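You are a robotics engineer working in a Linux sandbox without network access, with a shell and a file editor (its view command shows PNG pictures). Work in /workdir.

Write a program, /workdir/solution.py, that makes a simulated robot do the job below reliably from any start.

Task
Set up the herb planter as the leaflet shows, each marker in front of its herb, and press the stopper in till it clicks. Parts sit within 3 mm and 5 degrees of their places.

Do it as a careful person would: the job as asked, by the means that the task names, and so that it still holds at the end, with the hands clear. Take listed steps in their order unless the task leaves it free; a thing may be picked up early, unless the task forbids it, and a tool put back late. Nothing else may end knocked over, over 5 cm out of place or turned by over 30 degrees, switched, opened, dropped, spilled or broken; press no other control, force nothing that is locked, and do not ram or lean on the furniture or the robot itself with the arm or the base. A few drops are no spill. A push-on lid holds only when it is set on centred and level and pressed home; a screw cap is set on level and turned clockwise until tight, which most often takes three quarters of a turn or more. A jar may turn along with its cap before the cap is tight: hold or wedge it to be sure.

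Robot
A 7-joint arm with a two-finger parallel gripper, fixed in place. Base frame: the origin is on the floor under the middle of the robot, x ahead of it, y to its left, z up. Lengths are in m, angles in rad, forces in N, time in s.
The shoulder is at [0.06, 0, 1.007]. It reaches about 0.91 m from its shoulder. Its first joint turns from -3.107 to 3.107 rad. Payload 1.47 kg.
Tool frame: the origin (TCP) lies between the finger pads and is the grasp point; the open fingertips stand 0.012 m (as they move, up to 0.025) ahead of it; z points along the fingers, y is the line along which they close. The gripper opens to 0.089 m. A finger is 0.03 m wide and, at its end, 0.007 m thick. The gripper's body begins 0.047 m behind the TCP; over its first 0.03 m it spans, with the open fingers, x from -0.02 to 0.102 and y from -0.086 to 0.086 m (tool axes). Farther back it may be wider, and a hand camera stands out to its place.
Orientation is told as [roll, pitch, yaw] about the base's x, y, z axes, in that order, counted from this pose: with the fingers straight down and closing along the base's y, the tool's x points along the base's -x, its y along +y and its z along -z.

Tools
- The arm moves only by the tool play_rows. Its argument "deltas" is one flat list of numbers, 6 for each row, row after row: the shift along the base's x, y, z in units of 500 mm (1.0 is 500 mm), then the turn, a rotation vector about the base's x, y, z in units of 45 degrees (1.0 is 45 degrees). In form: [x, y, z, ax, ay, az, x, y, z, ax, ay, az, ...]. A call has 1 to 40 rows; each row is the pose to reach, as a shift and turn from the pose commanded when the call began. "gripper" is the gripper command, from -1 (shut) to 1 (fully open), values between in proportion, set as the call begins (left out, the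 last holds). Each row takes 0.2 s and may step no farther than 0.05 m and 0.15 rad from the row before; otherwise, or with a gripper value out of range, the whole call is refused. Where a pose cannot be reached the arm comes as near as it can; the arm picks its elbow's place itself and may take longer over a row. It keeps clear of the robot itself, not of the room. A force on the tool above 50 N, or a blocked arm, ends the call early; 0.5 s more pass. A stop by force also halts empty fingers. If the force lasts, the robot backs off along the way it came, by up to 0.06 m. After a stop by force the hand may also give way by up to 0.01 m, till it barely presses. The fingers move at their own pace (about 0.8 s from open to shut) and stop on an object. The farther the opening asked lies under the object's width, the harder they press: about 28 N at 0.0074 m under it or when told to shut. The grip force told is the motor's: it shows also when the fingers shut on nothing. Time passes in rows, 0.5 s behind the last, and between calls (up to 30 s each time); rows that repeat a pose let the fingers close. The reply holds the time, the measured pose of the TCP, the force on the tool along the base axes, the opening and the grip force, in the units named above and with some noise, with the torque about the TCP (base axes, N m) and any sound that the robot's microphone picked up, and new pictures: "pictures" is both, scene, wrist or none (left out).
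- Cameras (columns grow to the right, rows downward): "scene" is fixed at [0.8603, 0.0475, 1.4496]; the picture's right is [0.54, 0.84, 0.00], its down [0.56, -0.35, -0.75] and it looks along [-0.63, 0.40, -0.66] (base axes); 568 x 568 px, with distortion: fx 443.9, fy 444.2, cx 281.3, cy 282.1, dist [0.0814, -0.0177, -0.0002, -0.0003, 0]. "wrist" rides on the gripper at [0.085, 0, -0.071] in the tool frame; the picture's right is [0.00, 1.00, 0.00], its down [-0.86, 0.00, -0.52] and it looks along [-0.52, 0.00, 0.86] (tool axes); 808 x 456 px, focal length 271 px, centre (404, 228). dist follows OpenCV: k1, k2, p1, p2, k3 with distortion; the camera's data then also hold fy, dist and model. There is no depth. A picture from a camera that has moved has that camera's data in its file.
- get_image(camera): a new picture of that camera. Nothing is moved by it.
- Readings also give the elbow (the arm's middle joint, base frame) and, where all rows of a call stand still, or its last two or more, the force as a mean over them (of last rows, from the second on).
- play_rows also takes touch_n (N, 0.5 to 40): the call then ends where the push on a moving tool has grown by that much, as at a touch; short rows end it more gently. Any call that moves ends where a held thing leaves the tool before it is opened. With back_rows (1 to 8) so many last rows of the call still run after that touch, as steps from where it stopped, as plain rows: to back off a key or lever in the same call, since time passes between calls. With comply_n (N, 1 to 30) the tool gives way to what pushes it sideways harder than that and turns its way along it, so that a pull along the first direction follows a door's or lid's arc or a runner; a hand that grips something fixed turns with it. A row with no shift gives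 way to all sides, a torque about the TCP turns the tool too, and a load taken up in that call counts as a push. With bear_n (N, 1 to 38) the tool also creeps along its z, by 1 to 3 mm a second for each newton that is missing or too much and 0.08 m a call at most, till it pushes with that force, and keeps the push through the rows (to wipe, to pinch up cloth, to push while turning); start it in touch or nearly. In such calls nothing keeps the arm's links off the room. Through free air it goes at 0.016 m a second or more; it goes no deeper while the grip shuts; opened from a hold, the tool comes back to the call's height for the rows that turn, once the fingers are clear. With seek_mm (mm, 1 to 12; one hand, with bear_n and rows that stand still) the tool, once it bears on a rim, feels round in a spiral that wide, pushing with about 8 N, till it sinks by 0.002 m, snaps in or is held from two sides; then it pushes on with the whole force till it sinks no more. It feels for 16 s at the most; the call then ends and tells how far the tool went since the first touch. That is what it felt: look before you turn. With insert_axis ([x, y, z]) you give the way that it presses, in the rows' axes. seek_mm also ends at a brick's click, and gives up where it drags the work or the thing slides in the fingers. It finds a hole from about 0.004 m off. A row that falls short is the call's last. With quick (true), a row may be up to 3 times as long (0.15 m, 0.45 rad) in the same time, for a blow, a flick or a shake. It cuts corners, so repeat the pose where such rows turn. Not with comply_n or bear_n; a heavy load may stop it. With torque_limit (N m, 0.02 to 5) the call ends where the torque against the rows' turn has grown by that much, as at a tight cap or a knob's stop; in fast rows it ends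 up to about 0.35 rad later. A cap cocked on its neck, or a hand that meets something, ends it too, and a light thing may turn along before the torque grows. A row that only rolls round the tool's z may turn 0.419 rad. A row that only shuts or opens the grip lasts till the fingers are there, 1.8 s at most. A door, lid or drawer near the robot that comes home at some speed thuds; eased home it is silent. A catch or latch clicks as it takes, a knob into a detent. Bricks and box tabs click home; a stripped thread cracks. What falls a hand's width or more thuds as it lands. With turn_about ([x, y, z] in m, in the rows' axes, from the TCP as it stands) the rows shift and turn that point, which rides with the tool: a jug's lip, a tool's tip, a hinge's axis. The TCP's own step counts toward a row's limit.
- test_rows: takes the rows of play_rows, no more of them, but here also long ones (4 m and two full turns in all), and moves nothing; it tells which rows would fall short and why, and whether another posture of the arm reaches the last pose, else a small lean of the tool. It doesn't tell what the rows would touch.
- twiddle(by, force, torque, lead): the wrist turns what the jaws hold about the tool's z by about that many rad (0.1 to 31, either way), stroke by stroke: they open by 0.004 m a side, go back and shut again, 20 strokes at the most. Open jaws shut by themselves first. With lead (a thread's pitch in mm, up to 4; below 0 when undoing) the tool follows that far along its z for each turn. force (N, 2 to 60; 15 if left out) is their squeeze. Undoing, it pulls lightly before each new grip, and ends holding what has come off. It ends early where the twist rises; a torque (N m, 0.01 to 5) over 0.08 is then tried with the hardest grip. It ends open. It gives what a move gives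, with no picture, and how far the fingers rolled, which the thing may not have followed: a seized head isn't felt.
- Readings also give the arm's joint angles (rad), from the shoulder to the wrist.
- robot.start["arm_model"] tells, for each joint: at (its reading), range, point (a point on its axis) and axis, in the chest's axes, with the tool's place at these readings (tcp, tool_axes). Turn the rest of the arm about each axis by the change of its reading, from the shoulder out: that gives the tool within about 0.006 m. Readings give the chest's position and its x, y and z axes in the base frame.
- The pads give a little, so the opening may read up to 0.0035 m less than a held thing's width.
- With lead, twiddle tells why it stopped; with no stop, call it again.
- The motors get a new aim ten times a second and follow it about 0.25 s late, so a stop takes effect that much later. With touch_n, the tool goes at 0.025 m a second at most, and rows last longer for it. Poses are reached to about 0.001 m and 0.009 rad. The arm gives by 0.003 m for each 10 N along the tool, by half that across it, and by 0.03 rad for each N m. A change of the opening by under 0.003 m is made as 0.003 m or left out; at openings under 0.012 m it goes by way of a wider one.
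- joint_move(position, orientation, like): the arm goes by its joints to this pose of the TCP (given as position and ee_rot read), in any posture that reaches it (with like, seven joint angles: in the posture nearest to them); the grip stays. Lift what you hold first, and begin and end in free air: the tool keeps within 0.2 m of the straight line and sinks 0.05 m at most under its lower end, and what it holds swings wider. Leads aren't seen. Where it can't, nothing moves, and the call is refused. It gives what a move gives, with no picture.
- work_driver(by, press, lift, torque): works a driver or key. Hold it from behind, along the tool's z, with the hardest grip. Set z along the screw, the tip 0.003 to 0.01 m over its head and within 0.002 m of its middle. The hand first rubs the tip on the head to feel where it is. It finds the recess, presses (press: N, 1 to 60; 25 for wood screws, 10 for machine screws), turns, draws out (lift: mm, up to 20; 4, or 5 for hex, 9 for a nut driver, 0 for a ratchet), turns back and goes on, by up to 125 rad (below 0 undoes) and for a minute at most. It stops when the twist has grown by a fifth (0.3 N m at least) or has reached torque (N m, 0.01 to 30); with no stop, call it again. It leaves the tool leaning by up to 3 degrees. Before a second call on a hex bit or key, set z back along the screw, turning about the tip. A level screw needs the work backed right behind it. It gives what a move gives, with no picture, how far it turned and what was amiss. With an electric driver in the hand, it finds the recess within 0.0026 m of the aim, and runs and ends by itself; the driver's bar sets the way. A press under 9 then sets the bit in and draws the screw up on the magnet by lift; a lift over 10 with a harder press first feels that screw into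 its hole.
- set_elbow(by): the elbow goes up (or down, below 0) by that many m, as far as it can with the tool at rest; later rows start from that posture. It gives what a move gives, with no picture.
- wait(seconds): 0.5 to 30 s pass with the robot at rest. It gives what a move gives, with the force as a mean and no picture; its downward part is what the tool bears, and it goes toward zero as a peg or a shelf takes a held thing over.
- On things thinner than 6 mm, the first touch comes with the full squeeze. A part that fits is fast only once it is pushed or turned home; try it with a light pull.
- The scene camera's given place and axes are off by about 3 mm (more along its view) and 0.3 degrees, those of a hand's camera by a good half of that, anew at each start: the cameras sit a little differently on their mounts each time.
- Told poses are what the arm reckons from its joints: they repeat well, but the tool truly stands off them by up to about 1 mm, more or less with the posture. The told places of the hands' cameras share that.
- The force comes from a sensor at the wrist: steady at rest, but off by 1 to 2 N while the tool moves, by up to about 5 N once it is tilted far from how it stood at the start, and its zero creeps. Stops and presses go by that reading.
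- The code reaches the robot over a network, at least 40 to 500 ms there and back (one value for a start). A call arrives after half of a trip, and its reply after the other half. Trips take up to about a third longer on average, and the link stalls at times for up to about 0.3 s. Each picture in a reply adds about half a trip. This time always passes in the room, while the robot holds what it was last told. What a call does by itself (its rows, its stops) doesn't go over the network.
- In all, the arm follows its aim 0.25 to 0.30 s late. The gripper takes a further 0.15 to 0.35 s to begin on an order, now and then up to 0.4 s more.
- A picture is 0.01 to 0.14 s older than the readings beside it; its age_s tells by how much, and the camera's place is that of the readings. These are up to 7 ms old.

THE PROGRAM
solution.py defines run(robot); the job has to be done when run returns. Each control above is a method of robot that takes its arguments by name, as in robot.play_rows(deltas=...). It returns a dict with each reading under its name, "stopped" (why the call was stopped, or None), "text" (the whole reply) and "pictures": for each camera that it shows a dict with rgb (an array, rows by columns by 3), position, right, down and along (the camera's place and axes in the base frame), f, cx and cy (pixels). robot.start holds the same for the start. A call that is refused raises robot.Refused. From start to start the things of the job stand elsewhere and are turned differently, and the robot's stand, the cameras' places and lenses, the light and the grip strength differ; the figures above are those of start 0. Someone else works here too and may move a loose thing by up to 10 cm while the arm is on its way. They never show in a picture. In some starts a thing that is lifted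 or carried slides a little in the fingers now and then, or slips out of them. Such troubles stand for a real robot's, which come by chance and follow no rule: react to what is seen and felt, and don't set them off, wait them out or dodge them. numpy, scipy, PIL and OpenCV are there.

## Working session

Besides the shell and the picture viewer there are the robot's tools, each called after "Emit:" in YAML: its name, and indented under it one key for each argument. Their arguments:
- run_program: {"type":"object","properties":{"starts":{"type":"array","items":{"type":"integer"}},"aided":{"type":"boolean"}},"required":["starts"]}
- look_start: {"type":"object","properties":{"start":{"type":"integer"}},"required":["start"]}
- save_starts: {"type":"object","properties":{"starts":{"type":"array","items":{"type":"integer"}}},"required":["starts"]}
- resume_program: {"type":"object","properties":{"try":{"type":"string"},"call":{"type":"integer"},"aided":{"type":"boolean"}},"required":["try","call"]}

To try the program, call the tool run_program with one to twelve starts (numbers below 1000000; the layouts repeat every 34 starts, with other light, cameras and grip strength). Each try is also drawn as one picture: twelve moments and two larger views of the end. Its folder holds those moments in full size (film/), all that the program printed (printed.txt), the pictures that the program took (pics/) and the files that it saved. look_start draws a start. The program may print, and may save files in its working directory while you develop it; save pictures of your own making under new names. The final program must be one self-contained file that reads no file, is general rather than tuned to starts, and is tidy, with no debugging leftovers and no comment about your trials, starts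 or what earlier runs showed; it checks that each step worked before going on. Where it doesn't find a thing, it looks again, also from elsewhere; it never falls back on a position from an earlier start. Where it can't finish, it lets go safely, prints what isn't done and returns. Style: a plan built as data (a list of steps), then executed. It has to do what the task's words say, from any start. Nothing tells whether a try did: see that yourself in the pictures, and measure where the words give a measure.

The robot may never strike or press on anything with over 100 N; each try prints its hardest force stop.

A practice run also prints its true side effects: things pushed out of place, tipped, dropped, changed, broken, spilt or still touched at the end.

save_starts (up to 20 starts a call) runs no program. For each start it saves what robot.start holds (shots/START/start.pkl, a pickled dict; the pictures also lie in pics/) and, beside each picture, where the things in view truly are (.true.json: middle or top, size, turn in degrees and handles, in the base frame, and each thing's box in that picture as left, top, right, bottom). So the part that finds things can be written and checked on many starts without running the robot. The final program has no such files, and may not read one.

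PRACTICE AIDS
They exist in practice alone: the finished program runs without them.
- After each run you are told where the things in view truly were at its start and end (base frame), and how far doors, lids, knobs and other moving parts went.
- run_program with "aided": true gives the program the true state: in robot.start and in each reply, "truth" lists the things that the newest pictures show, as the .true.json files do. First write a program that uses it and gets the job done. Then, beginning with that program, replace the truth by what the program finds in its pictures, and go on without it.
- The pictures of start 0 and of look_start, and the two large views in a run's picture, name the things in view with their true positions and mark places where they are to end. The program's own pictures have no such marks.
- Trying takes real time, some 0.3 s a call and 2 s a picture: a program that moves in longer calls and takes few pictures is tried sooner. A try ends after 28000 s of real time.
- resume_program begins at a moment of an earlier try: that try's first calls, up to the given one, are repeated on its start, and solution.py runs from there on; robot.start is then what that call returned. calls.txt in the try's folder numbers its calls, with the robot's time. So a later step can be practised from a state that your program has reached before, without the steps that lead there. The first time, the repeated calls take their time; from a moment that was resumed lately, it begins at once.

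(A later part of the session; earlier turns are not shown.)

```bash
cd /workdir; cat src/d_arm.py src/e_plan.py
```

```text
# ---------------------------------------------------------------- the hand and the arm

CAMERA = pose((0.085, 0, -0.0705)) @ pitched(-np.arcsin(0.5166)) @ yawed(np.pi / 2)
WRIST = pose((0, 0, -0.25))
DOWN = pitched(np.pi)
FULL_OPENING = 0.089
SHOULDER = np.array([0.06, 0.0])
HIGHEST = TABLE_Z + 0.37         # for the TCP
ROBOT_SOLIDS = [cylinder(0.075, 0.6, 1.1, *SHOULDER), cylinder(0.035, 0.6, 1.8, -0.10, 0.17)]


class Trouble(Exception):
    """Something did not go as it should; the step may be tried again."""


def fingertip(opening):
    """How far the fingertips stand ahead of the TCP."""
    return np.interp(opening, (0, 0.0175, 0.031, 0.045, 0.058, 0.071, 0.089),
                     (0.0245, 0.0254, 0.025, 0.0237, 0.0216, 0.0185, 0.0124))


def finger_solids(opening):
    """The fingers, their links and the palm, in the tool frame."""
    tip, solids = fingertip(opening), [box(0.042, 0.09, -0.075, -0.047)]
    for thickness, near, far in ((0.0075, 0, 0.018), (0.013, 0.018, 0.039), (0.021, 0.039, 0.052),
                                 (0.032, 0.052, 0.061), (0.046, 0.061, 0.085)):
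        solids += [box(0.031, thickness, tip - far, tip - near, y=side * (opening + thickness) / 2) for side in (-1, 1)]
    return solids


@lru_cache(None)
def hand_points(opening):
    """Points on the whole hand, with its camera and the wrist, in the tool frame."""
    body = [box(0.042, 0.06, -0.105, -0.052, x=0.083), box(0.08, 0.024, -0.15, -0.08, x=0.045),
            box(0.07, 0.115, -0.12, -0.065), cylinder(0.05, -0.30, -0.12)]
    return np.vstack([s.surface(0.008) for s in finger_solids(opening)] + [s.surface(0.022) for s in body])


def in_sight(tool, points, solids):
    """The share of the points that the hand's camera would see from this pose."""
    camera = tool @ CAMERA
    local = apply(inverse(camera), points)
    framed = (np.abs(local[:, :2]) < local[:, 2:] * (1.4, 0.8)).all(1)
    return (framed & unhidden(camera[:3, 3], points, solids)).mean()


def polar(tool):
    """Radius, bearing, height, wrist twist and lean (three numbers) of a tool pose."""
    x, y = tool[:2, 3] - SHOULDER
    bearing, heading = np.arctan2(y, x), heading_of(tool)
    lean = turn_of(yawed(-heading) @ tool @ DOWN)
    return np.array([np.hypot(x, y), bearing, tool[2, 3], wrap(bearing - heading - np.pi), *lean])


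def from_polar(radius, bearing, height, twist, *lean):
    place = (*(SHOULDER + radius * np.array([np.cos(bearing), np.sin(bearing)])), height)
    return pose(place, (0, 0, bearing - twist - np.pi)) @ pose(turn=lean or (0, 0, 0)) @ DOWN


def lengths(line, shift, turn):
    """How far along a line of poses in polar form each one lies, in steps of this shift or turn."""
    d = np.diff(line, axis=0)
    shifts = np.hypot(norm(d[:, [0, 2]]), d[:, 1] * np.maximum(line[1:, 0], line[:-1, 0]))
    turns = np.maximum(np.abs(d[:, 1] - d[:, 3]) + norm(d[:, 4:]), np.abs(d[:, 3]))
    return np.r_[0, np.cumsum(np.maximum(shifts / shift, turns / turn))]


def curves(start, end):
    """Lines of poses from start to end (in polar form): the direct one, and others that swing in or out."""
    middle = (start + end) / 2
    bends = [[middle]] + [[np.r_[radius, way[1], middle[2:]]] for radius in (0.40, 0.48, 0.56, 0.64)
                          for way in (start, middle, end)]
    bends += [[np.r_[radius, way[1:4], 0, 0, 0] for way in (start, end)] for radius in (0.34, 0.46)]
    for bend in bends:
        ways = np.array([start, *bend, end])
        yield BPoly(ways[:, None], (0, 1))(np.linspace(0, 1, int(lengths(ways, 0.015, 0.1)[-1]) + 2))


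class Relief:
    """The height of the tallest thing over each place of the table, with all things widened by a margin."""
    CELL, COUNT = 0.005, 500

    def __init__(self, solids, margin):
        heights = np.full((self.COUNT, self.COUNT), TABLE_Z, np.float32)
        for points in (solid.surface(0.007) for solid in solids):
            np.maximum.at(heights, self.cells(points), points[:, 2])
        size = 2 * round(margin / self.CELL) + 1
        self.heights = cv2.dilate(heights, cv2.getStructuringElement(cv2.MORPH_ELLIPSE, (size, size)))

    def cells(self, points):
        return tuple(np.clip(points[:, :2] / self.CELL + self.COUNT / 2, 0, self.COUNT - 1).astype(int).T)

    def lift(self, points, clearance, floor):
        """By how much these points must rise to stay clear of everything and above the floor."""
        return (np.maximum(self.heights[self.cells(points)] + clearance, floor) - points[:, 2]).max()


def wrist_bend(joints):
    """How far the tool is from pointing along the forearm or above it, where the wrist is apt to flip."""
    return np.hypot(max(joints[5] * np.cos(joints[4]), 0), joints[5] * np.sin(joints[4]))


class Chain:
    """The arm's kinematics, with the elbow kept up."""
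    MOVING = [0, 1, 3, 4, 5, 6]

    def __init__(self, start):
        model, chest = start['arm_model'], np.array(start['chest position'])
        self.rest = np.array(model['at'])
        self.points = np.array(model['point']) + chest
        self.axes = np.array(model['axis']) / norm(model['axis'])[:, None]
        self.tool = pose(model['tcp'] + chest, Rotation.from_matrix(np.transpose(model['tool_axes'])).as_rotvec())

    def forward(self, joints):
        """The tool's pose, and the point and the axis of each joint."""
        turns = Rotation.from_rotvec(self.axes * (joints - self.rest)[:, None]).as_matrix()
        T, points, axes = np.eye(4), [], []
        for point, axis, turn in zip(self.points, self.axes, turns):
            points.append(T[:3, :3] @ point + T[:3, 3])
            axes.append(T[:3, :3] @ axis)
            T[:3, :3] = T[:3, :3] @ turn
            T[:3, 3] = points[-1] - T[:3, :3] @ point
        return T @ self.tool, np.array(points), np.array(axes)

    def solve(self, tool):
        _, bearing, _, twist, *_ = polar(tool)
        joints = np.array([bearing, 0.3, 0, 1.7, 0, 1.1, twist])
        for _ in range(25):
            now, points, axes = self.forward(joints)
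            error = np.r_[tool[:3, 3] - now[:3, 3], 0.3 * turn_of(tool @ inverse(now))]
            if norm(error) < 5e-4:
                return joints
            slopes = np.hstack([np.cross(axes, now[:3, 3] - points), 0.3 * axes])[self.MOVING]
            step = np.linalg.solve(slopes @ slopes.T + 1e-4 * np.eye(6), slopes @ error)
            joints[self.MOVING] += step * min(1, 0.5 / np.abs(step).max())
        return None

    def strain(self, tool, solids=()):
        """0 for an easy pose, 1 or more near a limit of the arm, infinite beyond or with the wrist on something."""
        radius, joints = polar(tool @ WRIST)[0], self.rest
        if radius > 0.5 or lean_of(tool @ DOWN) > 0.3:
            joints = self.solve(tool)
            if joints is None:
                return np.inf
            wrist = self.forward(joints)[1][5:6]
            if min(wrist[0, 2] - TABLE_Z, gaps(wrist, solids, 0.1).min()) < 0.075:
                return np.inf
        loads = np.maximum([(0.95 - joints[3]) / 0.33, (0.26 - radius) / 0.1, (abs(polar(tool)[3]) - 2.1) / 0.85], 0)
        return (loads ** 2).sum() + 3 * max(1 - wrist_bend(joints) / 0.6, 0) ** 2 if loads.max() < 1 else np.inf


class Arm:
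    """The robot's controls, in terms of tool poses."""

    def __init__(self, robot):
        self.robot = robot
        self.chain = Chain(robot.start)
        self.bias = np.zeros(3)
        self.clicked = False
        self.take(robot.start)

    def take(self, reply):
        """Notes a reply's readings.  Positions are kept in step with the place told for the hand's camera."""
        self.tool = pose(reply['position'], Rotation.from_euler('xyz', reply['ee_rot']).as_rotvec()) @ DOWN
        picture = (reply.get('pictures') or {}).get('wrist')
        if picture:
            seen = camera_pose(picture) @ inverse(CAMERA)
            self.bias = seen[:3, 3] - self.tool[:3, 3]
            self.tool[:3, :3] = seen[:3, :3]
        self.tool[:3, 3] += self.bias
        self.opening = reply['gripper_width']
        self.joints = reply['joint angles']
        self.clicked |= 'snap' in reply.get('text', '')
        return reply

    def call(self, control, **arguments):
        try:
            return self.take(control(**arguments))
        except self.robot.Refused as refusal:
            raise Trouble(f'a move was refused: {refusal}') from None

    @staticmethod
    def check(reply):
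        if reply['stopped']:
            raise Trouble('a move was ' + reply['stopped'].split(';')[0])

    def play(self, start, poses, **options):
        rows = [np.r_[(T - start)[:3, 3] / 0.5, turn_of(T @ inverse(start)) / (np.pi / 4)] for T in poses]
        return self.call(self.robot.play_rows, deltas=np.concatenate(rows).tolist(), **options)

    def hold(self, rows=1, **options):
        return self.play(self.tool, [self.tool] * rows, **options)

    def set_opening(self, opening):
        self.hold(2, gripper=float(np.clip(2 * opening / FULL_OPENING - 1, -1, 1)))

    def follow(self, legs, pace=1.0):
        """Moves along these lines of poses (in polar form), easing into and out of each."""
        poses = [self.tool]
        for leg in map(np.array, legs):
            along = lengths(leg, 0.046 * pace, 0.135 * pace)
            if along[-1] > 0.004:
                rows = np.arange(np.ceil(along[-1]) + 2)
                marks = np.cumsum(np.minimum(np.minimum(rows + 1, len(rows) - rows), 3))
                ways = [np.interp(marks / marks[-1] * along[-1], along, column) for column in leg.T]
                poses += [from_polar(*way) for way in zip(*ways)]
        count = min(int(20 / pace), 40)
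        for first in range(0, len(poses) - 1, count):
            self.check(self.play(poses[first], poses[first + 1:first + 1 + count]))
        if apart(self.tool, poses[-1]) > 0.008 or norm(turn_of(self.tool @ inverse(poses[-1]))) > 0.06:
            raise Trouble('the arm fell short of its aim')

    def move(self, tool, pace=1.0):
        self.follow([[polar(self.tool), polar(tool)]], pace)

    def rise(self, height, step=0.012):
        """Goes straight up, gently at first."""
        shares = np.linspace(0, 1, int(np.ceil(2 * height / step)) + 2)[1:] ** 2
        self.check(self.play(self.tool, [raised(self.tool, height * s) for s in shares]))

    def lower(self, depth, force, step=0.002):
        """Goes straight down, slowly at the end, until that depth or a touch with that force; whether it touched."""
        depths = [depth]
        while depths[0] > step:
            depths.insert(0, max(depths[0] - step * min(1 + 0.25 * max(len(depths) - 3, 0), 4), 1e-4))
        return bool(self.play(self.tool, [raised(self.tool, -d) for d in depths[-40:]], touch_n=force)['stopped'])

    def push(self, force):
        """Presses straight down, slowly, up to that force."""
        self.play(self.tool, [raised(self.tool, -0.0012 * row) for row in range(1, 33)], touch_n=force)

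    def wipe(self, shift, force):
        """Moves slowly by a level shift, bearing down with this force."""
        shares = np.r_[0, 0, 0, 0, np.linspace(0, 1, int(norm(shift) / 0.003) + 2), 1]
        self.check(self.play(self.tool, [pose(share * shift) @ self.tool for share in shares], bear_n=force))

    def unwind(self, tool):
        """Goes to a pose in free air by the joints, into the posture with the elbow up; in stages if need be."""
        goal = self.chain.solve(tool)
        for stages in (1, 3, 7):
            with suppress(self.robot.Refused):
                for joints in np.linspace(self.joints, goal, stages + 1)[1:]:
                    T = self.chain.forward(joints)[0] @ DOWN
                    angles = Rotation.from_matrix(T[:3, :3]).as_euler('xyz')
                    self.check(self.take(self.robot.joint_move(
                        position=T[:3, 3].tolist(), orientation=angles.tolist(), like=joints.tolist())))
                return

    def straighten(self, elbow=True):
        """Brings the arm back to its usual posture, if the wrist is about to flip or the elbow has swung aside."""
        _, _, swing, _, roll, bend, _ = self.joints
        if min(bend, bend * np.cos(roll)) < 0.05 or (elbow and abs(swing) > 0.7):
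            now = polar(self.tool)
            with suppress(Trouble):
                self.follow([[now, np.r_[now[:2], max(now[2], TABLE_Z + 0.2), now[3:]],
                              np.r_[np.clip(now[0], 0.35, 0.5), now[1], HIGHEST - 0.04, now[3:]]]])
            self.unwind(from_polar(0.46, now[1], HIGHEST - 0.02, np.clip(now[3], -2, 2)))

    def route(self, goal, points, solids, floor, low):
        """The legs of a way to the goal that keeps these points of the tool clear of the solids and above a floor.

        A low way keeps as near to the table as it can, and goes round the things on it rather than over them.
        """
        start, end = polar(self.tool), polar(goal)
        for margin, clearance in ((0.02, 0.028), (0.01, 0.012)):
            relief, ways = Relief(solids, margin), []
            for line in curves(start, end):
                needed = line[:, 2] + [relief.lift(apply(from_polar(*way), points), clearance, floor) for way in line]
                line[:, 2] = min(start[2], end[2]) if low else line[:, 2]
                along = lengths(line, 1, 6)
                line[:, 2] = np.maximum(line[:, 2], (needed - 1.5 * np.abs(along - along[:, None])).max(1))
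                inwards = max(min(start[0], end[0]) - line[:, 0].min(), 0)
                cost = np.diff(along) @ (line[1:, 2] - TABLE_Z) + 0.1 * np.ptp(line[:, 2]) + 0.3 * inwards
                ways.append((cost, line))
            best = (np.inf, None)
            for cost, line in sorted(ways, key=by_score):
                if cost < best[0] and line[:, 2].max() < max(HIGHEST, start[2] + 0.01):
                    strains = [self.chain.strain(from_polar(*way)) for way in line[:0:-4]]
                    best = min(best, (cost + 0.02 * (max(strains) - min(strains[0], 5)), line), key=by_score)
            if best[0] < np.inf:
                return [[start, best[1][0]], best[1], [best[1][-1], end]]
        raise Trouble('there is no clear way for the hand')


# ---------------------------------------------------------------- the plan

CROSSWISE = (-np.pi / 2, np.pi / 2)
TILTS = (*np.radians(range(-60, 61, 6)), *CROSSWISE)
SMALL_TILTS = tuple(np.radians(range(-18, 19, 6)))


@dataclass
class Grip:
    """Where the pads take a part, in the part's frame."""
    width: float                 # of the part between the pads
    low: float                   # the pads may touch it between these heights
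    high: float
    at: tuple = (0, 0)
    turn: float = 0.0            # 0: the fingers close along the part's y
    breadth: float = 0.0         # of the faces that the pads touch
    cost: float = 0.0
    flipped: bool = False        # the hand comes from the part's underside, and heights count downwards
    tilts: tuple = TILTS

    def holds(self):
        """Costs and poses of the part in the tool frame, with the tool leaning about the line that it closes along.

        A part that lies on its side needs a strong lean, and pads that reach only a little past its middle.
        """
        frame, tip = pose((*self.at, 0), (0, 0, self.turn)) @ pitched(np.pi * self.flipped), fingertip(self.width)
        face = box(self.breadth + 1e-6, 1e-6, self.low, self.high).at(frame).surface(0.001)
        for tilt in self.tilts:
            sin, cos = abs(np.sin(tilt)), np.cos(tilt)
            shifts = [(0, 0)]
            if 0.3 < sin < 0.8:
                shifts += [(-0.009, 0), (-0.009, -0.009 * sin / cos)]
            if sin > 0.45:
                shifts += [(0.012 * sin + 0.015 * cos - past, deeper) for past in (0.012, 0.006, 0.002)
                           for deeper in (0, 0.006, 0.010)]
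            for aside, deeper in shifts:
                pads = pose((np.sign(tilt) * aside, 0, self.low - deeper + 0.012 * cos + 0.015 * sin), (0, tilt, 0))
                held = inverse(frame @ pads @ DOWN @ pose((0, 0, 0.012 - tip)))
                x, _, z = apply(held, face).T
                covered = face[(np.abs(x) < 0.0145) & (z < tip - 0.0005), 2]
                if len(covered) and np.ptp(covered) > 0.0055:
                    yield self.cost + 2.5 * abs(tilt) + 100 * (abs(aside) + max(deeper, 0)) + 0.5 * bool(aside), held


@dataclass
class Step:
    """A part and its seat, in the planter's frame: x towards the filler, y towards the deck's tab."""
    name: str
    model: Model
    seat: tuple
    depth: float                 # how far the part goes into its hole
    play: float                  # its room to each side in there
    grips: list
    rest: float = 0.0            # its height over the table as it comes
    hover: float = 0.0           # the height over the seat where it is lined up, if that is well above its hole
    host: str = None             # the earlier part that has its hole, if that part has play itself
    snaps: bool = False


HERBS = [('rosemary', 'dark leaves', 'blue'), ('basil', 'purple leaves', 'purple'), ('thyme', 'golden leaves', 'yellow')]
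DECK_GRIPS = [grip for turn in (0, np.pi) for grip in (
    Grip(0.008, 0.016, 0.034, TAB, turn),
    Grip(0.0326, 0.004, 0.013, (0.010, 0.012), turn + np.pi / 2, cost=8, tilts=(0,)))]       # through two of its holes
FLOAT_GRIPS = [Grip(0.006, 0.064, 0.088)]
CUP_GRIPS = [Grip(0.055, 0.040, 0.052), Grip(0.046, -0.024, -0.004, flipped=True)]
SEEDLING_GRIPS = [Grip(0.036, 0.042, 0.058), Grip(0.036, 0.049, 0.058, cost=1.5)]
MARKER_GRIPS = [Grip(0.040, 0.018, 0.036, turn=np.pi / 2, breadth=0.006), Grip(0.007, 0.018, 0.036, cost=1.0),
                Grip(0.007, 0.022, 0.036, cost=1.5), Grip(0.007, 0.025, 0.036, cost=2.0),
                Grip(0.040, -0.023, -0.014, turn=np.pi / 2, breadth=0.006, flipped=True)]
NECK_GRIPS = [Grip(0.034, 0.012, 0.024), Grip(0.034, -0.023, -0.010, flipped=True)]
STOPPER_GRIPS = [Grip(0.032, 0.008, 0.017), Grip(0.032, -0.017, -0.006, flipped=True)]

PLAN = [
    Step('float', FLOAT, (*FLOAT_HOLE, 0.0045), 0.013, 0.0012, FLOAT_GRIPS),
    Step('deck', DECK, (0, 0, 0.058), 0.007, 0.0016, DECK_GRIPS, hover=0.033),
    *[Step(f'{herb} cup', CUP, (*hole, 0.031), 0.040, 0.002, CUP_GRIPS)
      for (herb, _, _), hole in zip(HERBS, CUP_HOLES)],
    *[Step(f'{herb} seedling', seedling(leaves), (*hole, 0.035), 0.048, 0.0024, SEEDLING_GRIPS)
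      for (herb, leaves, _), hole in zip(HERBS, CUP_HOLES)],
    *[Step(f'{herb} marker', marker(colour), (*slot, 0.057), 0.014, 0.0008, MARKER_GRIPS, rest=0.004)
      for (herb, _, colour), slot in zip(HERBS, MARKER_SLOTS)],
    Step('filler neck', NECK, (*FILLER_HOLE, 0.061), 0.010, 0.0009, NECK_GRIPS),
    Step('stopper', STOPPER, (*FILLER_HOLE, 0.080), 0.006, 0.0009, STOPPER_GRIPS, host='filler neck', snaps=True),
]
STEPS = {step.name: step for step in PLAN}
```

```bash
cd /workdir; sed -n 1,400p src/f_job.py
```

```text
# ---------------------------------------------------------------- looking around

AHEAD, REACH = (0.3, 0.1), 0.75  # the stretch of table that is searched: a middle, and how far from it
CLEAR_Z = TABLE_Z + 0.117        # above the tallest loose part
CARRY_Z = TABLE_Z + 0.045        # for the underside of a load
DECK_Z = TABLE_Z + 0.071
DECK_FIT = (0.01, 0.01, 0.0005, 0.002, 0.002, 0.1)
MOUNT_ERROR = (0.002, 0.002, 0.004, 0.005, 0.005, 0.005)
SURVEY = np.radians([(34, 90), (10, 90), (-14, 90), (14, -90), (-10, -90), (-34, -90)])      # bearings and twists


def survey_poses(bearing, radius=0.52):
    return [from_polar(radius, bearing + offset, TABLE_Z + 0.32, twist) for offset, twist in SURVEY]


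def levelled(T, height):
    return pose((*T[:2, 3], height), (0, 0, heading_of(T)))


def resting(model, tilt, support):
    """A pose of the part, tipped by this angle, on a surface at this height."""
    attitude = pose(turn=(tilt, 0, 0))
    return raised(attitude, support - extent(placed(model.solids, attitude))[0])


class Bench:
    """What is known of the things on the table, and the ways to learn more."""

    def __init__(self, robot):
        self.arm = Arm(robot)
        self.mount = np.eye(4)
        self.tint = table_tint(robot.start['pictures']['wrist']['rgb'])
        self.planter = None
        self.leaflet = None
        self.loose = {}          # name: pose
        self.lost = {}           # name: the place where it was last known to be
        self.homes = {}          # name: a marker's pose in the holder that it came in
        self.overview = []       # the views of the first survey
        self.vacated = []        # the solids of the parts, as they stood before they were taken
        self.fitted = {}         # name: pose in the planter's frame
        self.load = None         # the step whose part is in the fingers
        self.held = None         # that part's pose in the tool frame

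    def solids(self, without=()):
        """Everything that stands in the way, but for the named things."""
        solids = ROBOT_SOLIDS + [HOLDER.at(T) for T in self.homes.values()]
        poses = dict(self.loose)
        if self.leaflet is not None:
            solids += placed(LEAFLET.solids, self.leaflet)
        if self.planter is not None:
            poses.update({name: self.planter @ T for name, T in self.fitted.items()})
            solids += [] if 'planter' in without else placed(PLANTER.solids, self.planter)
        for name in sorted(poses.keys() - set(without)):
            solids += placed(STEPS[name].model.solids, poses[name])
        return solids

    def load_solids(self, tool):
        return placed(self.load.model.solids, tool @ self.held) if self.load else []

    def moving_points(self):
        """Points on the hand and on what it holds, in the tool frame."""
        return np.vstack([hand_points(round(self.arm.opening, 3))]
                         + [solid.surface(0.012) for solid in self.load_solids(np.eye(4))])

    def travel(self, goal):
        """Goes to a pose: briskly over the tops of the parts when empty, slowly and low with a load."""
        self.arm.straighten(elbow=not self.load)
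        all_known = len(self.loose) + len(self.fitted) == len(PLAN) - 1
        low = bool(self.load) and all_known and max(lean_of(T @ DOWN) for T in (self.arm.tool, goal)) < 0.6
        legs = self.arm.route(goal, self.moving_points(), self.solids(), CARRY_Z if low else CLEAR_Z, low)
        self.arm.follow(legs, 0.5 if self.load else 1.0)

    def view_of(self, picture):
        tool = camera_pose(picture) @ inverse(CAMERA)
        view = View(picture, self.tint, placed(finger_solids(self.arm.opening), tool))
        view.camera = view.told @ self.mount
        return view

    def picture(self):
        return self.arm.hold(pictures='wrist')['pictures']['wrist']

    def look(self):
        return self.view_of(self.picture())

    def aside(self, point):
        """How far along the table a point lies from the planter.  Beyond the parts there may be a wall."""
        return abs(apply(yawed(-polar(self.planter)[1]), point - (*SHOULDER, 0))[1])

    def look_at(self, points, height, without=(), tried=()):
        """Takes a picture from where these points show best, and from elsewhere than the views already tried."""
        points = points[::1 + len(points) // 60]
        solids, body, now = self.solids(), self.moving_points(), polar(self.arm.tool)
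        lean = now[4:] if self.load else (0, 0, 0)
        screens = finger_solids(self.arm.opening) + self.load_solids(np.eye(4))
        others = [solid for solid in self.solids(without) if solid.distance(points).min() < 0.15]
        limit, choices = max(self.aside(points.mean(0)), 0.33), []
        for place in grid(points.mean(0), 0.13, 0.065):
            radius, bearing = polar(pose(place))[:2]
            for twist in np.radians(range(-120, 121, 30)):
                tool = from_polar(np.clip(radius, 0.30, 0.64), bearing, TABLE_Z + height, twist, *lean)
                eye = (tool @ CAMERA)[:3, 3]
                if max(self.aside(eye), self.aside(tool[:3, 3])) > limit + 0.01:
                    continue
                cost = norm(eye - points).mean() + 0.02 * abs(twist - now[3])
                cost += sum(np.exp(-norm(eye - view.eye) / 0.08) for view in tried)
                choices.append((cost - in_sight(tool, points, placed(screens, tool) + others), tool))
        for _, tool in sorted(choices, key=by_score):
            if gaps(apply(tool, body), solids).min() > 0.02 and self.arm.chain.strain(tool) < 1:
                self.travel(tool)
                return self.look()
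        raise Trouble('there is no place to look from')

    def look_around(self, centre, radius, height, count):
        """Views of a stretch of the table from several sides."""
        views = []
        for _ in range(count):
            views.append(self.look_at(grid(centre, radius, radius / 3), height, tried=views))
        return views

    def sweep(self, poses):
        """Views of the whole table from these poses."""
        pictures = []
        for tool in poses:
            self.travel(tool)
            pictures.append(self.picture())
        self.tint = np.median([table_tint(picture['rgb']) for picture in pictures], 0)
        return [self.view_of(picture) for picture in pictures]

    def spot(self, views, model, centre, radius, rest=0.0):
        """The rough pose of an upright thing that looks like this model and is not yet known, or None."""
        matches = search(views, model, pose((0, 0, TABLE_Z + rest)), centre, radius, 1, self.solids())
        return next((T for score, T in matches if score > model.likeness), None)

    def note(self, step, T):
        self.loose[step.name] = T
        if step.rest and lean_of(T) < 0.1 and abs(T[2, 3] - TABLE_Z - step.rest) < 0.002:
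            self.homes[step.name] = T

    def find_planter(self):
        """Looks over the table, first where the start's pictures suggest, until it has views centred on the planter."""
        views = [View(picture, table_tint(picture['rgb'])) for picture in self.arm.robot.start['pictures'].values()]
        glimpses = search(views, PLANTER, pose((0, 0, TABLE_Z)), AHEAD, REACH)
        bearings = [polar(T)[1] for _, T in glimpses] + [0.7, -0.6]
        self.arm.unwind(survey_poses(bearings[0])[0])
        for bearing in bearings:
            self.overview = self.sweep(survey_poses(bearing))
            T = self.spot(self.overview, PLANTER, AHEAD, REACH)
            if T is not None:
                if abs(polar(T)[1] - bearing) > 0.2:
                    self.overview = self.sweep(survey_poses(polar(T)[1]))
                self.planter = T
                return
        raise Trouble('the planter is nowhere to be seen')

    def survey(self):
        """Notes where everything stands, with a second look if something is missing."""
        self.take_stock(self.overview)
        if self.leaflet is None or len(self.loose) < len(PLAN):
            views = self.sweep(survey_poses(polar(self.planter)[1], 0.42))
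            self.overview += views
            self.take_stock(views)

    def take_stock(self, views):
        """Adds the things that these views show to those already known."""
        if self.leaflet is None:
            radius, bearing = polar(self.planter)[:2]
            T = self.spot(views, LEAFLET, from_polar(radius + 0.22, bearing, TABLE_Z, 0)[:3, 3], 0.28)
            if T is not None:
                self.leaflet = fit(views, LEAFLET, T, (0.03, 0.03, 0, 0, 0, 0.1), reaches=(12, 8, 5, 3)).pose
        for step in PLAN:
            if step.name not in self.loose:
                T = self.spot(views, step.model, self.planter[:3, 3], REACH, step.rest)
                if T is not None:
                    self.note(step, T)

    def calibrate(self):
        """Finds how the camera truly sits on the hand, by viewing the deck from all sides."""
        self.find(STEPS['deck'])
        radius, bearing = polar(self.loose['deck'])[:2]
        views = []
        for twist in np.array((2.3, 0.8, -0.8, -2.3)) * np.sign(polar(self.arm.tool)[3]):
            self.travel(from_polar(np.clip(radius, 0.34, 0.55), bearing, TABLE_Z + 0.19, twist) @ pose((0.025, 0, 0)))
            views.append(self.look())
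        seen = recognise(views[-1:], DECK, self.loose['deck'], 0.13, freedom=(0.01, 0.01, 0.003, 0.005, 0.005, 0.1))
        if not seen:
            self.lose('deck')
            raise Trouble('the deck is not where it was')
        self.loose['deck'] = levelled(seen.pose, TABLE_Z)
        seen = fit(views, DECK, self.loose['deck'], (0.01, 0.01, 0, 0.001, 0.001, 0.1),
                   reaches=(9, 6, 4, 2.5, 2, 2), mount=MOUNT_ERROR)
        if seen.quality < 0.85:
            raise Trouble('the views of the deck do not agree')
        self.mount = self.mount @ seen.mount
        self.loose['deck'] = levelled(seen.pose, TABLE_Z)

    def lose(self, name):
        self.lost[name] = self.loose.pop(name)[:3, 3]

    def find(self, step):
        """Makes sure that a part's place is known, looking farther and farther afield."""
        if step.name in self.loose:
            return
        if step.name in self.lost:
            centre = np.array([*self.lost[step.name][:2], TABLE_Z + 0.03])
            if self.pick_out(step, self.look_around(centre, 0.13, 0.22, 3), centre, 0.22):
                return
        for radius in (0.52, 0.40):
            views = self.sweep(survey_poses(polar(self.planter)[1], radius))
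            if self.pick_out(step, views, self.planter[:3, 3], REACH):
                return
        raise Trouble(f'the {step.name} is nowhere to be seen')

    def pick_out(self, step, views, centre, radius):
        """Looks closely at the best matches for a part in these views; whether one of them is that part."""
        model, matches, fits = step.model, [], []
        for tilt in (0,) if model is DECK else (0, np.pi / 2):
            table = resting(model, tilt, TABLE_Z + (0 if tilt else step.rest))
            matches += search(views, model, table, centre, radius, 2, self.solids())
            matches += search(views, model, resting(model, tilt, DECK_Z), self.planter[:3, 3], 0.14, 1, self.solids())
        for score, T in distinct(matches)[:3]:
            if score > 0.25 * model.likeness and all(seen.quality < 0.65 for seen in fits):
                anchor = apply(T, model.anchor)
                close = self.look_around(anchor, max(model.size, 0.03), anchor[2] - TABLE_Z + 0.13, 3)
                fits += filter(None, [identify(close, model, anchor, self.solids())])
        if fits:
            T = max(fits, key=lambda seen: seen.quality).pose
            self.note(step, levelled(T, T[2, 3]) if lean_of(T) < 0.05 else T)
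        return bool(fits)

    def track_planter(self, view, radius=0.13):
        """Updates the planter's pose from a picture, by its deck once that is on; whether it was seen."""
        others = self.solids(['planter', 'deck']) + self.load_solids(self.arm.tool)
        if 'deck' in self.fitted:
            deck = self.fitted['deck']
            seen = recognise([view], DECK, levelled(self.planter, TABLE_Z) @ deck, radius, others, DECK_FIT)
        else:
            deck = np.eye(4)
            seen = recognise([view], PLANTER, self.planter, radius, others)
        if seen:
            self.planter = seen.pose @ inverse(deck)
        return seen is not None

    def view_planter(self, height=0.22):
        """Looks at the planter, from one place after another, until it is seen."""
        views = []
        for attempt in range(4):
            rim = PLANTER.outline[PLANTER.outline[:, 2] > 0.03, :3] + 0.008 * UP
            views.append(self.look_at(apply(self.planter, rim), height + 0.04 * attempt, tried=views))
            if self.track_planter(views[-1], 0.13 * (1 + attempt)):
                return views[-1]
        raise Trouble('the planter is nowhere to be seen')

    def orient_planter(self):
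        """Finds out which end of the planter has the float's socket."""
        views = []
        for _ in range(4):
            ends = [self.planter @ yawed(turn) for turn in (0, np.pi)]
            rims = np.vstack([apply(T, spokes(12) * 0.02 + (*FLOAT_HOLE, 0.02)) for T in ends])
            views.append(self.look_at(rims, 0.19, tried=views))
            view = views[-1] if self.track_planter(views[-1]) else self.view_planter()
            for turn in (0, np.pi):
                if (socket_contrast(view, self.planter @ yawed(turn)) or 0) > 0.16:
                    self.planter = self.planter @ yawed(turn)
                    return
        raise Trouble("the planter's socket is not to be seen")

    def inspect(self, step, views):
        """Whether these views show a part properly in its seat; notes how it truly sits."""
        seat = pose(step.seat) @ yawed(heading_of(self.fitted[step.name]))
        others = self.solids([step.name])
        seen = fit(views, step.model, self.planter @ seat, (step.play, step.play, 0.002, 0.02, 0.02, 0.03), others=others)
        found = inverse(self.planter) @ seen.pose
        error = inverse(seat) @ found
        if (seen.quality < 0.55 or seen.points < 10 or not has_colours(views, step.model, seen.pose, others)
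                or norm(error[:2, 3]) > step.play + 0.0015 or abs(error[2, 3]) > 0.0025 or lean_of(error) > 0.07):
            return False
        if step.model is not DECK:
            self.fitted[step.name] = found
        return True

    def confirm(self, step, views):
        """Whether a part is in its seat, by these views or by further ones."""
        views = list(views)
        top = step.model.edges[:, :3][step.model.edges[:, 2] + step.seat[2] > min(0.07, step.seat[2] + 0.015)]
        for _ in range(3):
            if views and self.inspect(step, views):
                return True
            points = apply(self.planter @ self.fitted[step.name], top)
            views.append(self.look_at(points, 0.17, [step.name], views))
            self.track_planter(views[-1])
        return self.inspect(step, views)


# ---------------------------------------------------------------- choosing how to hold a part

MAX_LEAN = np.radians(62)
SPARES = ((0.020, 0.0), (0.010, 1.0))    # by how much the fingers stand wider on their way down, and its cost
LET_GO = 0.009                           # by how much they open to let a part go
NO_WAY = (np.inf, None)


def spins(model):
    count = model.symmetry or 24
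    return [yawed(2 * np.pi * k / count) for k in range(count)]


def short_by(step, held, opening):
    """How far above its seat a part is when the fingertips come down beside its hole."""
    lowest = apply(inverse(held), [(x, 0, fingertip(opening)) for x in (-0.015, 0.015)])[:, 2].min()
    return max(step.depth - lowest, 0)


def blindness(model, held, opening):
    """A cost for a hold in which the camera sees few of the part's edges."""
    eye = CAMERA[:3, 3]
    count = unhidden(eye, facing_edges(eye, model, held)[0], finger_solids(opening), 0.0015).sum()
    return 3 * max(1 - count / (2 * FEW_POINTS), 0)


class Planner(Bench):
    """Weighs the ways to take a part and to put it down.  Each choice comes as (cost, pose of the part)."""

    def __init__(self, robot):
        super().__init__(robot)
        self.failed = []         # tool poses at which something went wrong

    def best_of(self, step, choices, held, opening, watched):
        """The choice that leaves the hand most room, suits the arm and lets the camera see the watched points."""
        solids, hand, rough = self.solids([step.name]), hand_points(round(opening, 3)), []
        for cost, part in choices:
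            tool = part @ inverse(held)
            lean = lean_of(tool @ DOWN)
            if lean > MAX_LEAN:
                continue
            points = apply(tool, hand)
            room = gaps(points, solids) if points[:, 2].min() > TABLE_Z + 0.001 else np.zeros(1)
            if room.min() > 0.0005:
                cost += 3 * (np.maximum(1 - room / 0.016, 0) ** 2).sum() + 2 * lean ** 4
                cost += 2 * (1 - in_sight(raised(tool, 0.04), watched, solids))
                alike = np.array([T[:3, 1] @ tool[:3, 1] for T in self.failed if apart(T, tool) < 0.05])
                rough.append((cost + (alike ** 8 * (3 + alike)).sum(), part, tool))
        best = NO_WAY
        for cost, part, tool in sorted(rough, key=by_score):
            if cost < best[0]:
                lifted = raised(tool, max(CLEAR_Z - part[2, 3], 0.02))
                strain = max(self.arm.chain.strain(T, solids) for T in (tool, lifted))
                best = min(best, (cost + strain, part), key=by_score)
        return best

    def best_pick(self, step, held, opening):
        """The part where it is, spun as suits the hand."""
        part = self.loose[step.name]
        watched = apply(part, step.model.outline[::8, :3]) + 0.003 * UP
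        return self.best_of(step, [(0, part @ spin) for spin in spins(step.model)], held, opening, watched)

    def seat_of(self, step):
        """A part's seat in the planter's frame."""
        return pose((*self.fitted[step.host][:2, 3], step.seat[2]) if step.host else step.seat)

    def best_entry(self, step, held, width, seat, watched):
        """The part just above a seat in a hole, spun as suits the hand."""
        short = short_by(step, held, width)
        choices = [(0, raised(seat, short + 0.002) @ spin) for spin in spins(step.model) if short < step.depth - 0.003]
        return self.best_of(step, choices, held, width + LET_GO, watched)

    def best_seat(self, step, held, width):
        watched = apply(self.planter, DECK.outline[::5, :3] + (0, 0, 0.060))
        return self.best_entry(step, held, width, self.planter @ self.seat_of(step), watched)

    def bare_places(self, step):
        """A few places within easy reach where the table is bare enough for this part."""
        bearing, ranked = polar(self.planter)[1], []
        for radius in (0.36, 0.42, 0.48, 0.54):
            for offset in np.linspace(-1, 1, 17):
                place = from_polar(radius, bearing + offset, TABLE_Z, 0)[:3, 3]
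                disc = grid(place, min(step.model.size, 0.07) + 0.03, 0.01)
                bare = np.any([np.all(view.shows(disc, 'table'), 0) for view in self.overview]
                              + [solid.distance(disc) < 0.02 for solid in self.vacated], 0).mean()
                room = gaps(place[None] + 0.02 * UP, self.solids([step.name]), 0.2).min()
                if bare > 0.9 and room > 0.04:
                    ranked.append((10 * bare + 8 * room - 4 * abs(radius - 0.48), pose(place)))
        return np.reshape([T[:3, 3] for _, T in distinct(ranked, 0.1)[:3]], (-1, 3))

    def best_stand(self, step, held, width, places):
        """The part upright: on one of these places or, if it cannot stand, in its holder."""
        if step.name in self.homes:
            return self.best_entry(step, held, width, self.homes[step.name], self.homes[step.name][None, :3, 3])
        choices = [(0, pose(place, turn * UP)) for place in places for turn in np.arange(12) * np.pi / 6]
        return self.best_of(step, [] if step.rest else choices, held, width + LET_GO, places)

    def best_bed(self, step, held, width, places):
        """The part lying across the arm's line on one of these places, with room for the hand beyond its top."""
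        choices, solids = [], self.solids([step.name])
        for place, turn in product(places, (-0.4, 0, np.pi, np.pi + 0.4) if step.model is not DECK else ()):
            T = pose(place, (polar(pose(place))[1] + turn) * UP) @ resting(step.model, np.pi / 2, 0)
            room = gaps(apply(T, [(0, 0, 0.08), (0, 0.03, 0.13)]), solids, 0.07).min()
            choices += [(600 * gap - 100 * (room - 0.07), raised(T, gap) @ spin)
                        for spin in spins(step.model) for gap in (0, 0.005)]
```

```bash
cd /workdir; sed -n 401,800p src/f_job.py
```

```text
        return self.best_of(step, choices, held, width + LET_GO, places)

    def stops(self, step):
        """The ways to put a part down for another grip, the better one first."""
        places = self.bare_places(step)
        for way in (self.best_stand, self.best_bed):
            yield partial(way, places=places)

    def best_touch(self, step, point, tilts=SMALL_TILTS):
        """The tool's pose with the tips of its shut fingers on this point of a part."""
        best = NO_WAY
        for tilt in tilts:
            tips = inverse(pitched(tilt) @ DOWN @ pose((0.015 * np.sign(tilt), 0, -fingertip(0))))
            choices = [(5 * abs(tilt), pose(point, turn * UP)) for turn in np.arange(24) * np.pi / 12]
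            cost, T = self.best_of(step, choices, tips, 0, point[None])
            best = (cost, T @ inverse(tips)) if cost < best[0] else best
        if best is NO_WAY:
            raise Trouble(f'the {step.name} cannot be reached')
        return best[1]

    def best_shift(self, step, points, lengths):
        """The level shift of these points of a part and of the hand that gains the part most room."""
        solids, middle = self.solids([step.name]), apply(self.loose[step.name], step.model.anchor) + 0.02 * UP
        top, allowed = box(0.25, 0.10, 0, 0.2).at(self.planter), min(gaps(points, solids).min(), 0.002) - 0.001

        def crowding(shift):
            way = np.vstack([points + share * shift for share in (0.25, 0.5, 0.75, 1)])
            off_the_deck = top.distance(middle) < 0 < top.distance(middle + shift)
            if off_the_deck or gaps(way, solids).min() < allowed:
                return np.inf
            return (np.maximum(0.1 - gaps(middle[None] + shift, solids, 0.1), 0) ** 3).sum()

        return min([np.zeros(3)] + [way * length for way in spokes(16) for length in lengths], key=crowding)

    def choose_grasp(self, step, destination):
        """The width, hold, opening and pose of the part that suit both the taking and the destination, or None."""
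        best = NO_WAY
        holds = [(cost + blindness(step.model, held, grip.width), grip, held)
                 for grip in step.grips for cost, held in grip.holds()]
        for cost, grip, held in sorted(holds, key=by_score):
            putting = None
            for spare, extra in SPARES:
                if cost + extra + (putting or 0) < best[0]:
                    taking, part = self.best_pick(step, held, grip.width + spare)
                    if cost + extra + taking < best[0]:
                        putting = destination(step, held, grip.width)[0] if putting is None else putting
                        best = min(best, (cost + extra + taking + putting, (grip.width, held, grip.width + spare, part)),
                                   key=by_score)
        return best[1]


# ---------------------------------------------------------------- handling the parts

GRIPPED = (0.002, 0.002, 0.0003, 0.002, 0.002, 0.03)
STEADY = (0.0001, 0.0001, 0.0001, 0.001, 0.001, 0.001)
SLID = (0.0001, 0.0001, 0.004, 0.001, 0.001, 0.001)
SWUNG = (0.001, 0.0002, 0.004, 0.003, 0.12, 0.003)
SLIDES = (0, 0.003, 0.006, 0.010, 0.014, 0.019, 0.025)
FEELERS = [np.zeros(3), np.zeros(3), *(0.001 * spokes(4)), *(0.002 * spokes(6))]     # aims around a hole, in turn


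class Assembler(Planner):
    """Carries out the steps of the plan."""

    def __init__(self, robot):
        super().__init__(robot)
        self.width = 0.0         # the opening at which the load was gripped
        self.gripped = None      # its pose in the tool frame at that time
        self.done = set()        # names of the steps that are done and checked

    def approach(self, step, held, part):
        """Lowers the open hand around a part, looking on the way.  None, if the part has been moved."""
        tips = apply(part @ inverse(held), hand_points(round(self.arm.opening, 3)))[:, 2].min()
        above = extent(placed(step.model.solids, part))[1] + 0.012 - tips
        self.travel(raised(part @ inverse(held), max(CLEAR_Z - tips, above)))
        for height in (above, 0) if CLEAR_Z - tips > above + 0.012 else (0,):
            seen = recognise([self.look()], step.model, part, 0.13, self.solids([step.name]))
            if not seen:
                self.lose(step.name)
                return None
            self.note(step, seen.pose)
            if apart(seen.pose, part) > 0.012 or norm(turn_of(seen.pose @ inverse(part))) > 0.2:
                return None
            part = seen.pose
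            grasp = part @ inverse(held)
            self.arm.move(raised(grasp, self.arm.tool[2, 3] - grasp[2, 3]))
            self.arm.lower(self.arm.tool[2, 3] - grasp[2, 3] - height, 4, 0.003)
            if self.arm.tool[2, 3] - grasp[2, 3] > height + 0.003:
                self.failed.append(grasp)
                raise Trouble(f'the hand met something on its way to the {step.name}')
        return part

    def pick(self, step):
        """Takes a part so that it can go straight into its seat or, failing that, so that it can be put down better."""
        for _ in range(5):
            self.find(step)
            destinations = chain([self.best_seat], self.stops(step))
            grasp = next(filter(None, (self.choose_grasp(step, way) for way in destinations)), None)
            if grasp:
                width, held, opening, part = grasp
                self.arm.set_opening(opening)
                part = self.approach(step, held, part)
                if part is not None:
                    return self.grip(step, width, part)
            else:
                self.drag(step)
            self.back_off()
        raise Trouble(f'the {step.name} cannot be got hold of')

    def touch(self, tool, force):
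        """Sets the tips of the shut fingers down at this pose."""
        self.arm.set_opening(0)
        self.travel(raised(tool, 0.04))
        self.arm.lower(0.045, force)

    def drag(self, step):
        """Drags a part that is hemmed in to where it has more room; one that may roll, only a little way."""
        part, model = self.loose[step.name], step.model
        rolls = not model.symmetry and lean_of(part) > 1
        outline = apply(part, model.outline[:, :3])
        try:
            if step.name in self.lost:       # else it has not yet been seen from close by
                tool = self.best_touch(step, np.r_[outline.mean(0)[:2], outline[:, 2].max()],
                                       (0,) if rolls else SMALL_TILTS)
                points = np.vstack([apply(part, model.points), apply(tool, hand_points(0.0))])
                shift = self.best_shift(step, points, (0.014,) if rolls else (0.02, 0.04, 0.07))
                self.touch(tool, 3)
                self.arm.wipe(shift, 3)
        finally:
            self.lose(step.name)

    def grip(self, step, width, part):
        """Shuts the fingers on a part, measures how it sits in them and lifts it."""
        opening = self.arm.opening
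        self.arm.set_opening(0)
        views, others = [self.look()], self.solids([step.name])
        seen = fit(views, step.model, part, GRIPPED, others=others)
        if seen.quality < 0.65:
            seen = recognise(views, step.model, part, 0.015, others) or seen
        if abs(self.arm.opening - width) > 0.004 or (seen.quality < 0.3 and seen.points >= FEW_POINTS):
            self.arm.set_opening(opening)
            self.failed.append(self.arm.tool)
            raise Trouble(f'the fingers missed the {step.name}')
        self.note(step, seen.pose)
        self.vacated += placed(step.model.solids, self.loose.pop(step.name))
        self.load, self.width = step, self.arm.opening
        self.held = self.gripped = inverse(self.arm.tool) @ seen.pose
        self.back_off()

    def slipped(self):
        """Whether the fingers have closed further: on a thinner place of the part, or on nothing."""
        return self.width - self.arm.opening > max(0.0016, 0.04 * self.width)

    def track_load(self, view):
        """Updates the held part's pose in the fingers, if the picture shows that it has slid."""
        def merit(seen):
            return seen.quality * min(seen.points / max(still.points, 1), 1) - 8 * apart(seen.pose, part)

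        if self.slipped():
            raise Trouble(f'the {self.load.name} has slipped')
        model, tool, others = self.load.model, self.arm.tool, self.solids()
        part = tool @ self.held
        pads = pose(apply(tool, (0, 0, fingertip(self.arm.opening) - 0.008)), (0, 0, heading_of(tool)))
        chosen = still = fit([view], model, part, STEADY, pads, others, (2, 2))
        for freedom, enough, gain in ((SLID, 0.85, 0.08), (SWUNG, 0.6, 0.15)):
            if chosen.quality < enough:
                best = max((fit([view], model, raised(part, -slide), freedom, pads, others) for slide in SLIDES),
                           key=merit)
                if merit(best) > max(chosen.quality + gain, 0.45):
                    chosen, self.held = best, inverse(tool) @ best.pose

    def watch_seat(self, step, spin):
        """Takes a picture with the part over its seat, updates where both of them are, and gives the seat's pose."""
        before, view = self.planter, self.look()
        self.track_load(view)
        if 'deck' in self.fitted and (not self.track_planter(view) or apart(before, self.planter) > 0.01):
            self.failed.append(self.arm.tool)
            self.back_off()
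            self.view_planter()
            raise Trouble('the planter is not where it was')
        if step.host:
            self.inspect(STEPS[step.host], [view])
        return self.planter @ self.seat_of(step) @ spin

    def watch_holder(self, step, spin):
        self.track_load(self.look())
        return self.homes[step.name] @ spin

    def misfit(self, seat):
        """The held part's pose, counted from this seat."""
        return inverse(seat) @ self.arm.tool @ self.held

    def line_up(self, step, watch, seat, offset):
        """Brings the held part to an offset from its seat, by what the pictures show; gives the seat's last pose."""
        points = step.model.outline[:, :3]
        for _ in range(4):
            self.arm.move(seat @ pose(offset) @ inverse(self.held), 0.5)
            seat = watch()
            errors = apply(self.misfit(seat), points) - points - offset
            if norm(errors[:, :2]).max() < max(0.55 * step.play, 0.0008):
                break
        return seat

    def insert(self, step, watch):
        """Lowers the held part into its hole, feeling around if it stands on the rim; whether it went in."""
        hover, seat = max(step.depth + 0.004, step.hover), watch()
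        for aim in FEELERS:
            seat = self.line_up(step, watch, seat, aim + hover * UP)
            short = short_by(step, self.held, self.arm.opening)
            if not self.arm.lower(self.misfit(seat)[2, 3] - short + 0.002, 5):
                self.arm.push(3)
            if self.misfit(seat)[2, 3] < -0.005:     # it cannot be down there, so it had not slid as it seemed to
                self.held = self.gripped
            height = self.misfit(seat)[2, 3]
            if height < short + (0.0035 if step.snaps else 0.0025):
                return True
            self.arm.rise(max(hover - height, 0.003))
        self.failed.append(self.arm.tool)
        self.back_off()
        return False

    def carry_over(self, goal):
        self.travel(raised(goal, CLEAR_Z - extent(placed(self.load.model.solids, goal))[0]) @ inverse(self.held))

    def place(self, step):
        """Puts the held part in its seat."""
        if 'deck' not in self.fitted:        # from close by, too little of the bare planter shows
            self.view_planter(0.19)
        goal = self.best_seat(step, self.held, self.arm.opening)[1]
        if goal is not None:
            spin = yawed(heading_of(inverse(self.planter) @ goal))
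            self.carry_over(goal)
        if goal is None or not self.insert(step, partial(self.watch_seat, step, spin)):
            self.set_down()
            raise Trouble(f'the {step.name} needs another grip')
        if step.snaps and short_by(step, self.held, self.arm.opening) == 0:
            self.arm.push(28)
        self.fitted[step.name] = self.seat_of(step) @ spin
        self.let_go()

    def press(self, step):
        """Presses a seated part home with the tips of the shut fingers."""
        top = apply(self.planter @ self.fitted[step.name], extent(step.model.solids)[1] * UP)
        self.touch(self.best_touch(step, top), 4)
        self.arm.push(36)
        self.back_off()

    def set_down(self):
        """Puts the held part on a bare place of the table, or back in its holder."""
        step = self.load
        goals = (way(step, self.held, self.arm.opening)[1] for way in self.stops(step))
        goal = next((T for T in goals if T is not None), None)
        if goal is None:
            raise Trouble(f'there is no place to put the {step.name} down')
        self.carry_over(goal)
        upright = lean_of(goal) < 0.1
        if upright and step.rest:
            spin = yawed(heading_of(inverse(self.homes[step.name]) @ goal))
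            if not self.insert(step, partial(self.watch_holder, step, spin)):
                raise Trouble(f'the {step.name} does not go into its holder')
            goal = self.homes[step.name]
        else:
            self.track_load(self.look())
            self.arm.move(raised(goal, 0.03) @ inverse(self.held), 0.5)
            self.arm.lower(0.038, 3)
        self.note(step, goal)
        self.let_go()
        if not upright:                      # it may roll or tip
            self.lose(step.name)

    def lay_down(self):
        """Lowers a part that hangs in the fingers in some unknown way onto a bare place, and lets it go there."""
        step, places = self.load, self.bare_places(self.load)
        if not len(places):
            raise Trouble(f'there is no place to put the {step.name} down')
        self.travel(raised(self.best_touch(step, places[0] + 0.01 * UP, (0,)), 0.12))
        self.arm.lower(0.125, 3, 0.001)
        self.lost[step.name] = places[0]
        self.let_go()

    def let_go(self):
        self.load = None
        self.arm.set_opening(self.arm.opening + LET_GO)
        self.back_off()

    def back_off(self):
        """Takes the hand, with what it holds, straight up and out from among the parts."""
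        points = apply(self.arm.tool, self.moving_points())
        lift = Relief(self.solids(), 0.02).lift(points, 0.015, CARRY_Z if self.load else CLEAR_Z)
        if lift > 0.001:
            self.arm.rise(min(lift, 0.16))

    def recover(self):
        """Finds out whether the part is still held after a trouble, and gets the hand into free air."""
        self.arm.hold(3)
        if self.load and self.arm.opening < 0.55 * self.width:
            step, part, self.load = self.load, self.arm.tool @ self.held, None
            self.lost[step.name] = part[:3, 3]
            seat = equivalent(step.model, self.planter @ self.seat_of(step), part)
            if norm((seat - part)[:2, 3]) < 0.02:
                self.fitted[step.name] = inverse(self.planter) @ seat
            self.arm.set_opening(self.width + LET_GO)
        elif self.load and self.slipped():
            self.held = pose(0.045 * UP) @ self.gripped      # about as low as it can hang
            self.back_off()
            self.lay_down()
        self.back_off()
        self.arm.straighten()

    def complete(self, step):
        """Does what remains to be done of a step, and checks the result."""
        if step.name not in self.fitted:
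            if not self.load:
                self.pick(step)
            self.arm.clicked = False
            self.place(step)
        view = self.look()
        if step.model is not DECK:
            self.track_planter(view)
        if not self.confirm(step, [view]):
            self.lost[step.name] = (self.planter @ self.fitted.pop(step.name))[:3, 3]
            raise Trouble(f'the {step.name} is not in its seat')
        if step.snaps and not self.arm.clicked:
            self.press(step)
            if not self.arm.clicked:
                raise Trouble(f'the {step.name} did not click')
        self.failed.clear()
        self.done.add(step.name)

    def review(self):
        """Looks the finished planter over from two sides, and strikes off what is not in its seat."""
        views = [self.view_planter(0.19)]
        views.append(self.look_at(apply(self.planter, [step.seat[:2] + (0.09,) for step in PLAN]), 0.19, STEPS, views))
        for step in PLAN:
            if step.name in self.done and not step.model.hollow and not self.confirm(step, views):
                self.done.discard(step.name)

    def persist(self, action, *arguments, attempts=8):
        """Does something, recovering from whatever goes wrong and trying again."""
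        for attempt in range(attempts):
            try:
                if attempt:
                    self.recover()
                return action(*arguments)
            except Exception as trouble:
                print(f'{type(trouble).__name__}: {trouble}')
        raise Trouble(f'{attempts} attempts in a row have failed')

    def withdraw(self):
        """Puts down whatever is still held, and takes the hand well clear."""
        if self.load:
            try:
                self.persist(lambda: self.load and self.set_down(), attempts=2)
            except Trouble:
                self.arm.lower(0.3, 3, 0.003)
                self.let_go()
        self.back_off()
        radius, bearing, height, twist = polar(self.arm.tool)[:4]
        self.travel(from_polar(np.clip(radius, 0.35, 0.5), bearing, max(height, TABLE_Z + 0.25), twist))


def run(robot):
    job = Assembler(robot)
    try:
        for stage in (job.find_planter, job.survey, job.calibrate, job.orient_planter):
            job.persist(stage, attempts=4)
        for step in PLAN:
            job.persist(job.complete, step)
        job.persist(job.review, attempts=2)
    except Trouble as trouble:
        print('Gave up:', trouble)
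    try:
        job.persist(job.withdraw, attempts=2)
    except Trouble as trouble:
        print('The hand could not withdraw:', trouble)
    missing = [step.name for step in PLAN if step.name not in job.done]
    print('Not done: ' + ', '.join(missing) if missing else 'The herb planter is set up.')
```

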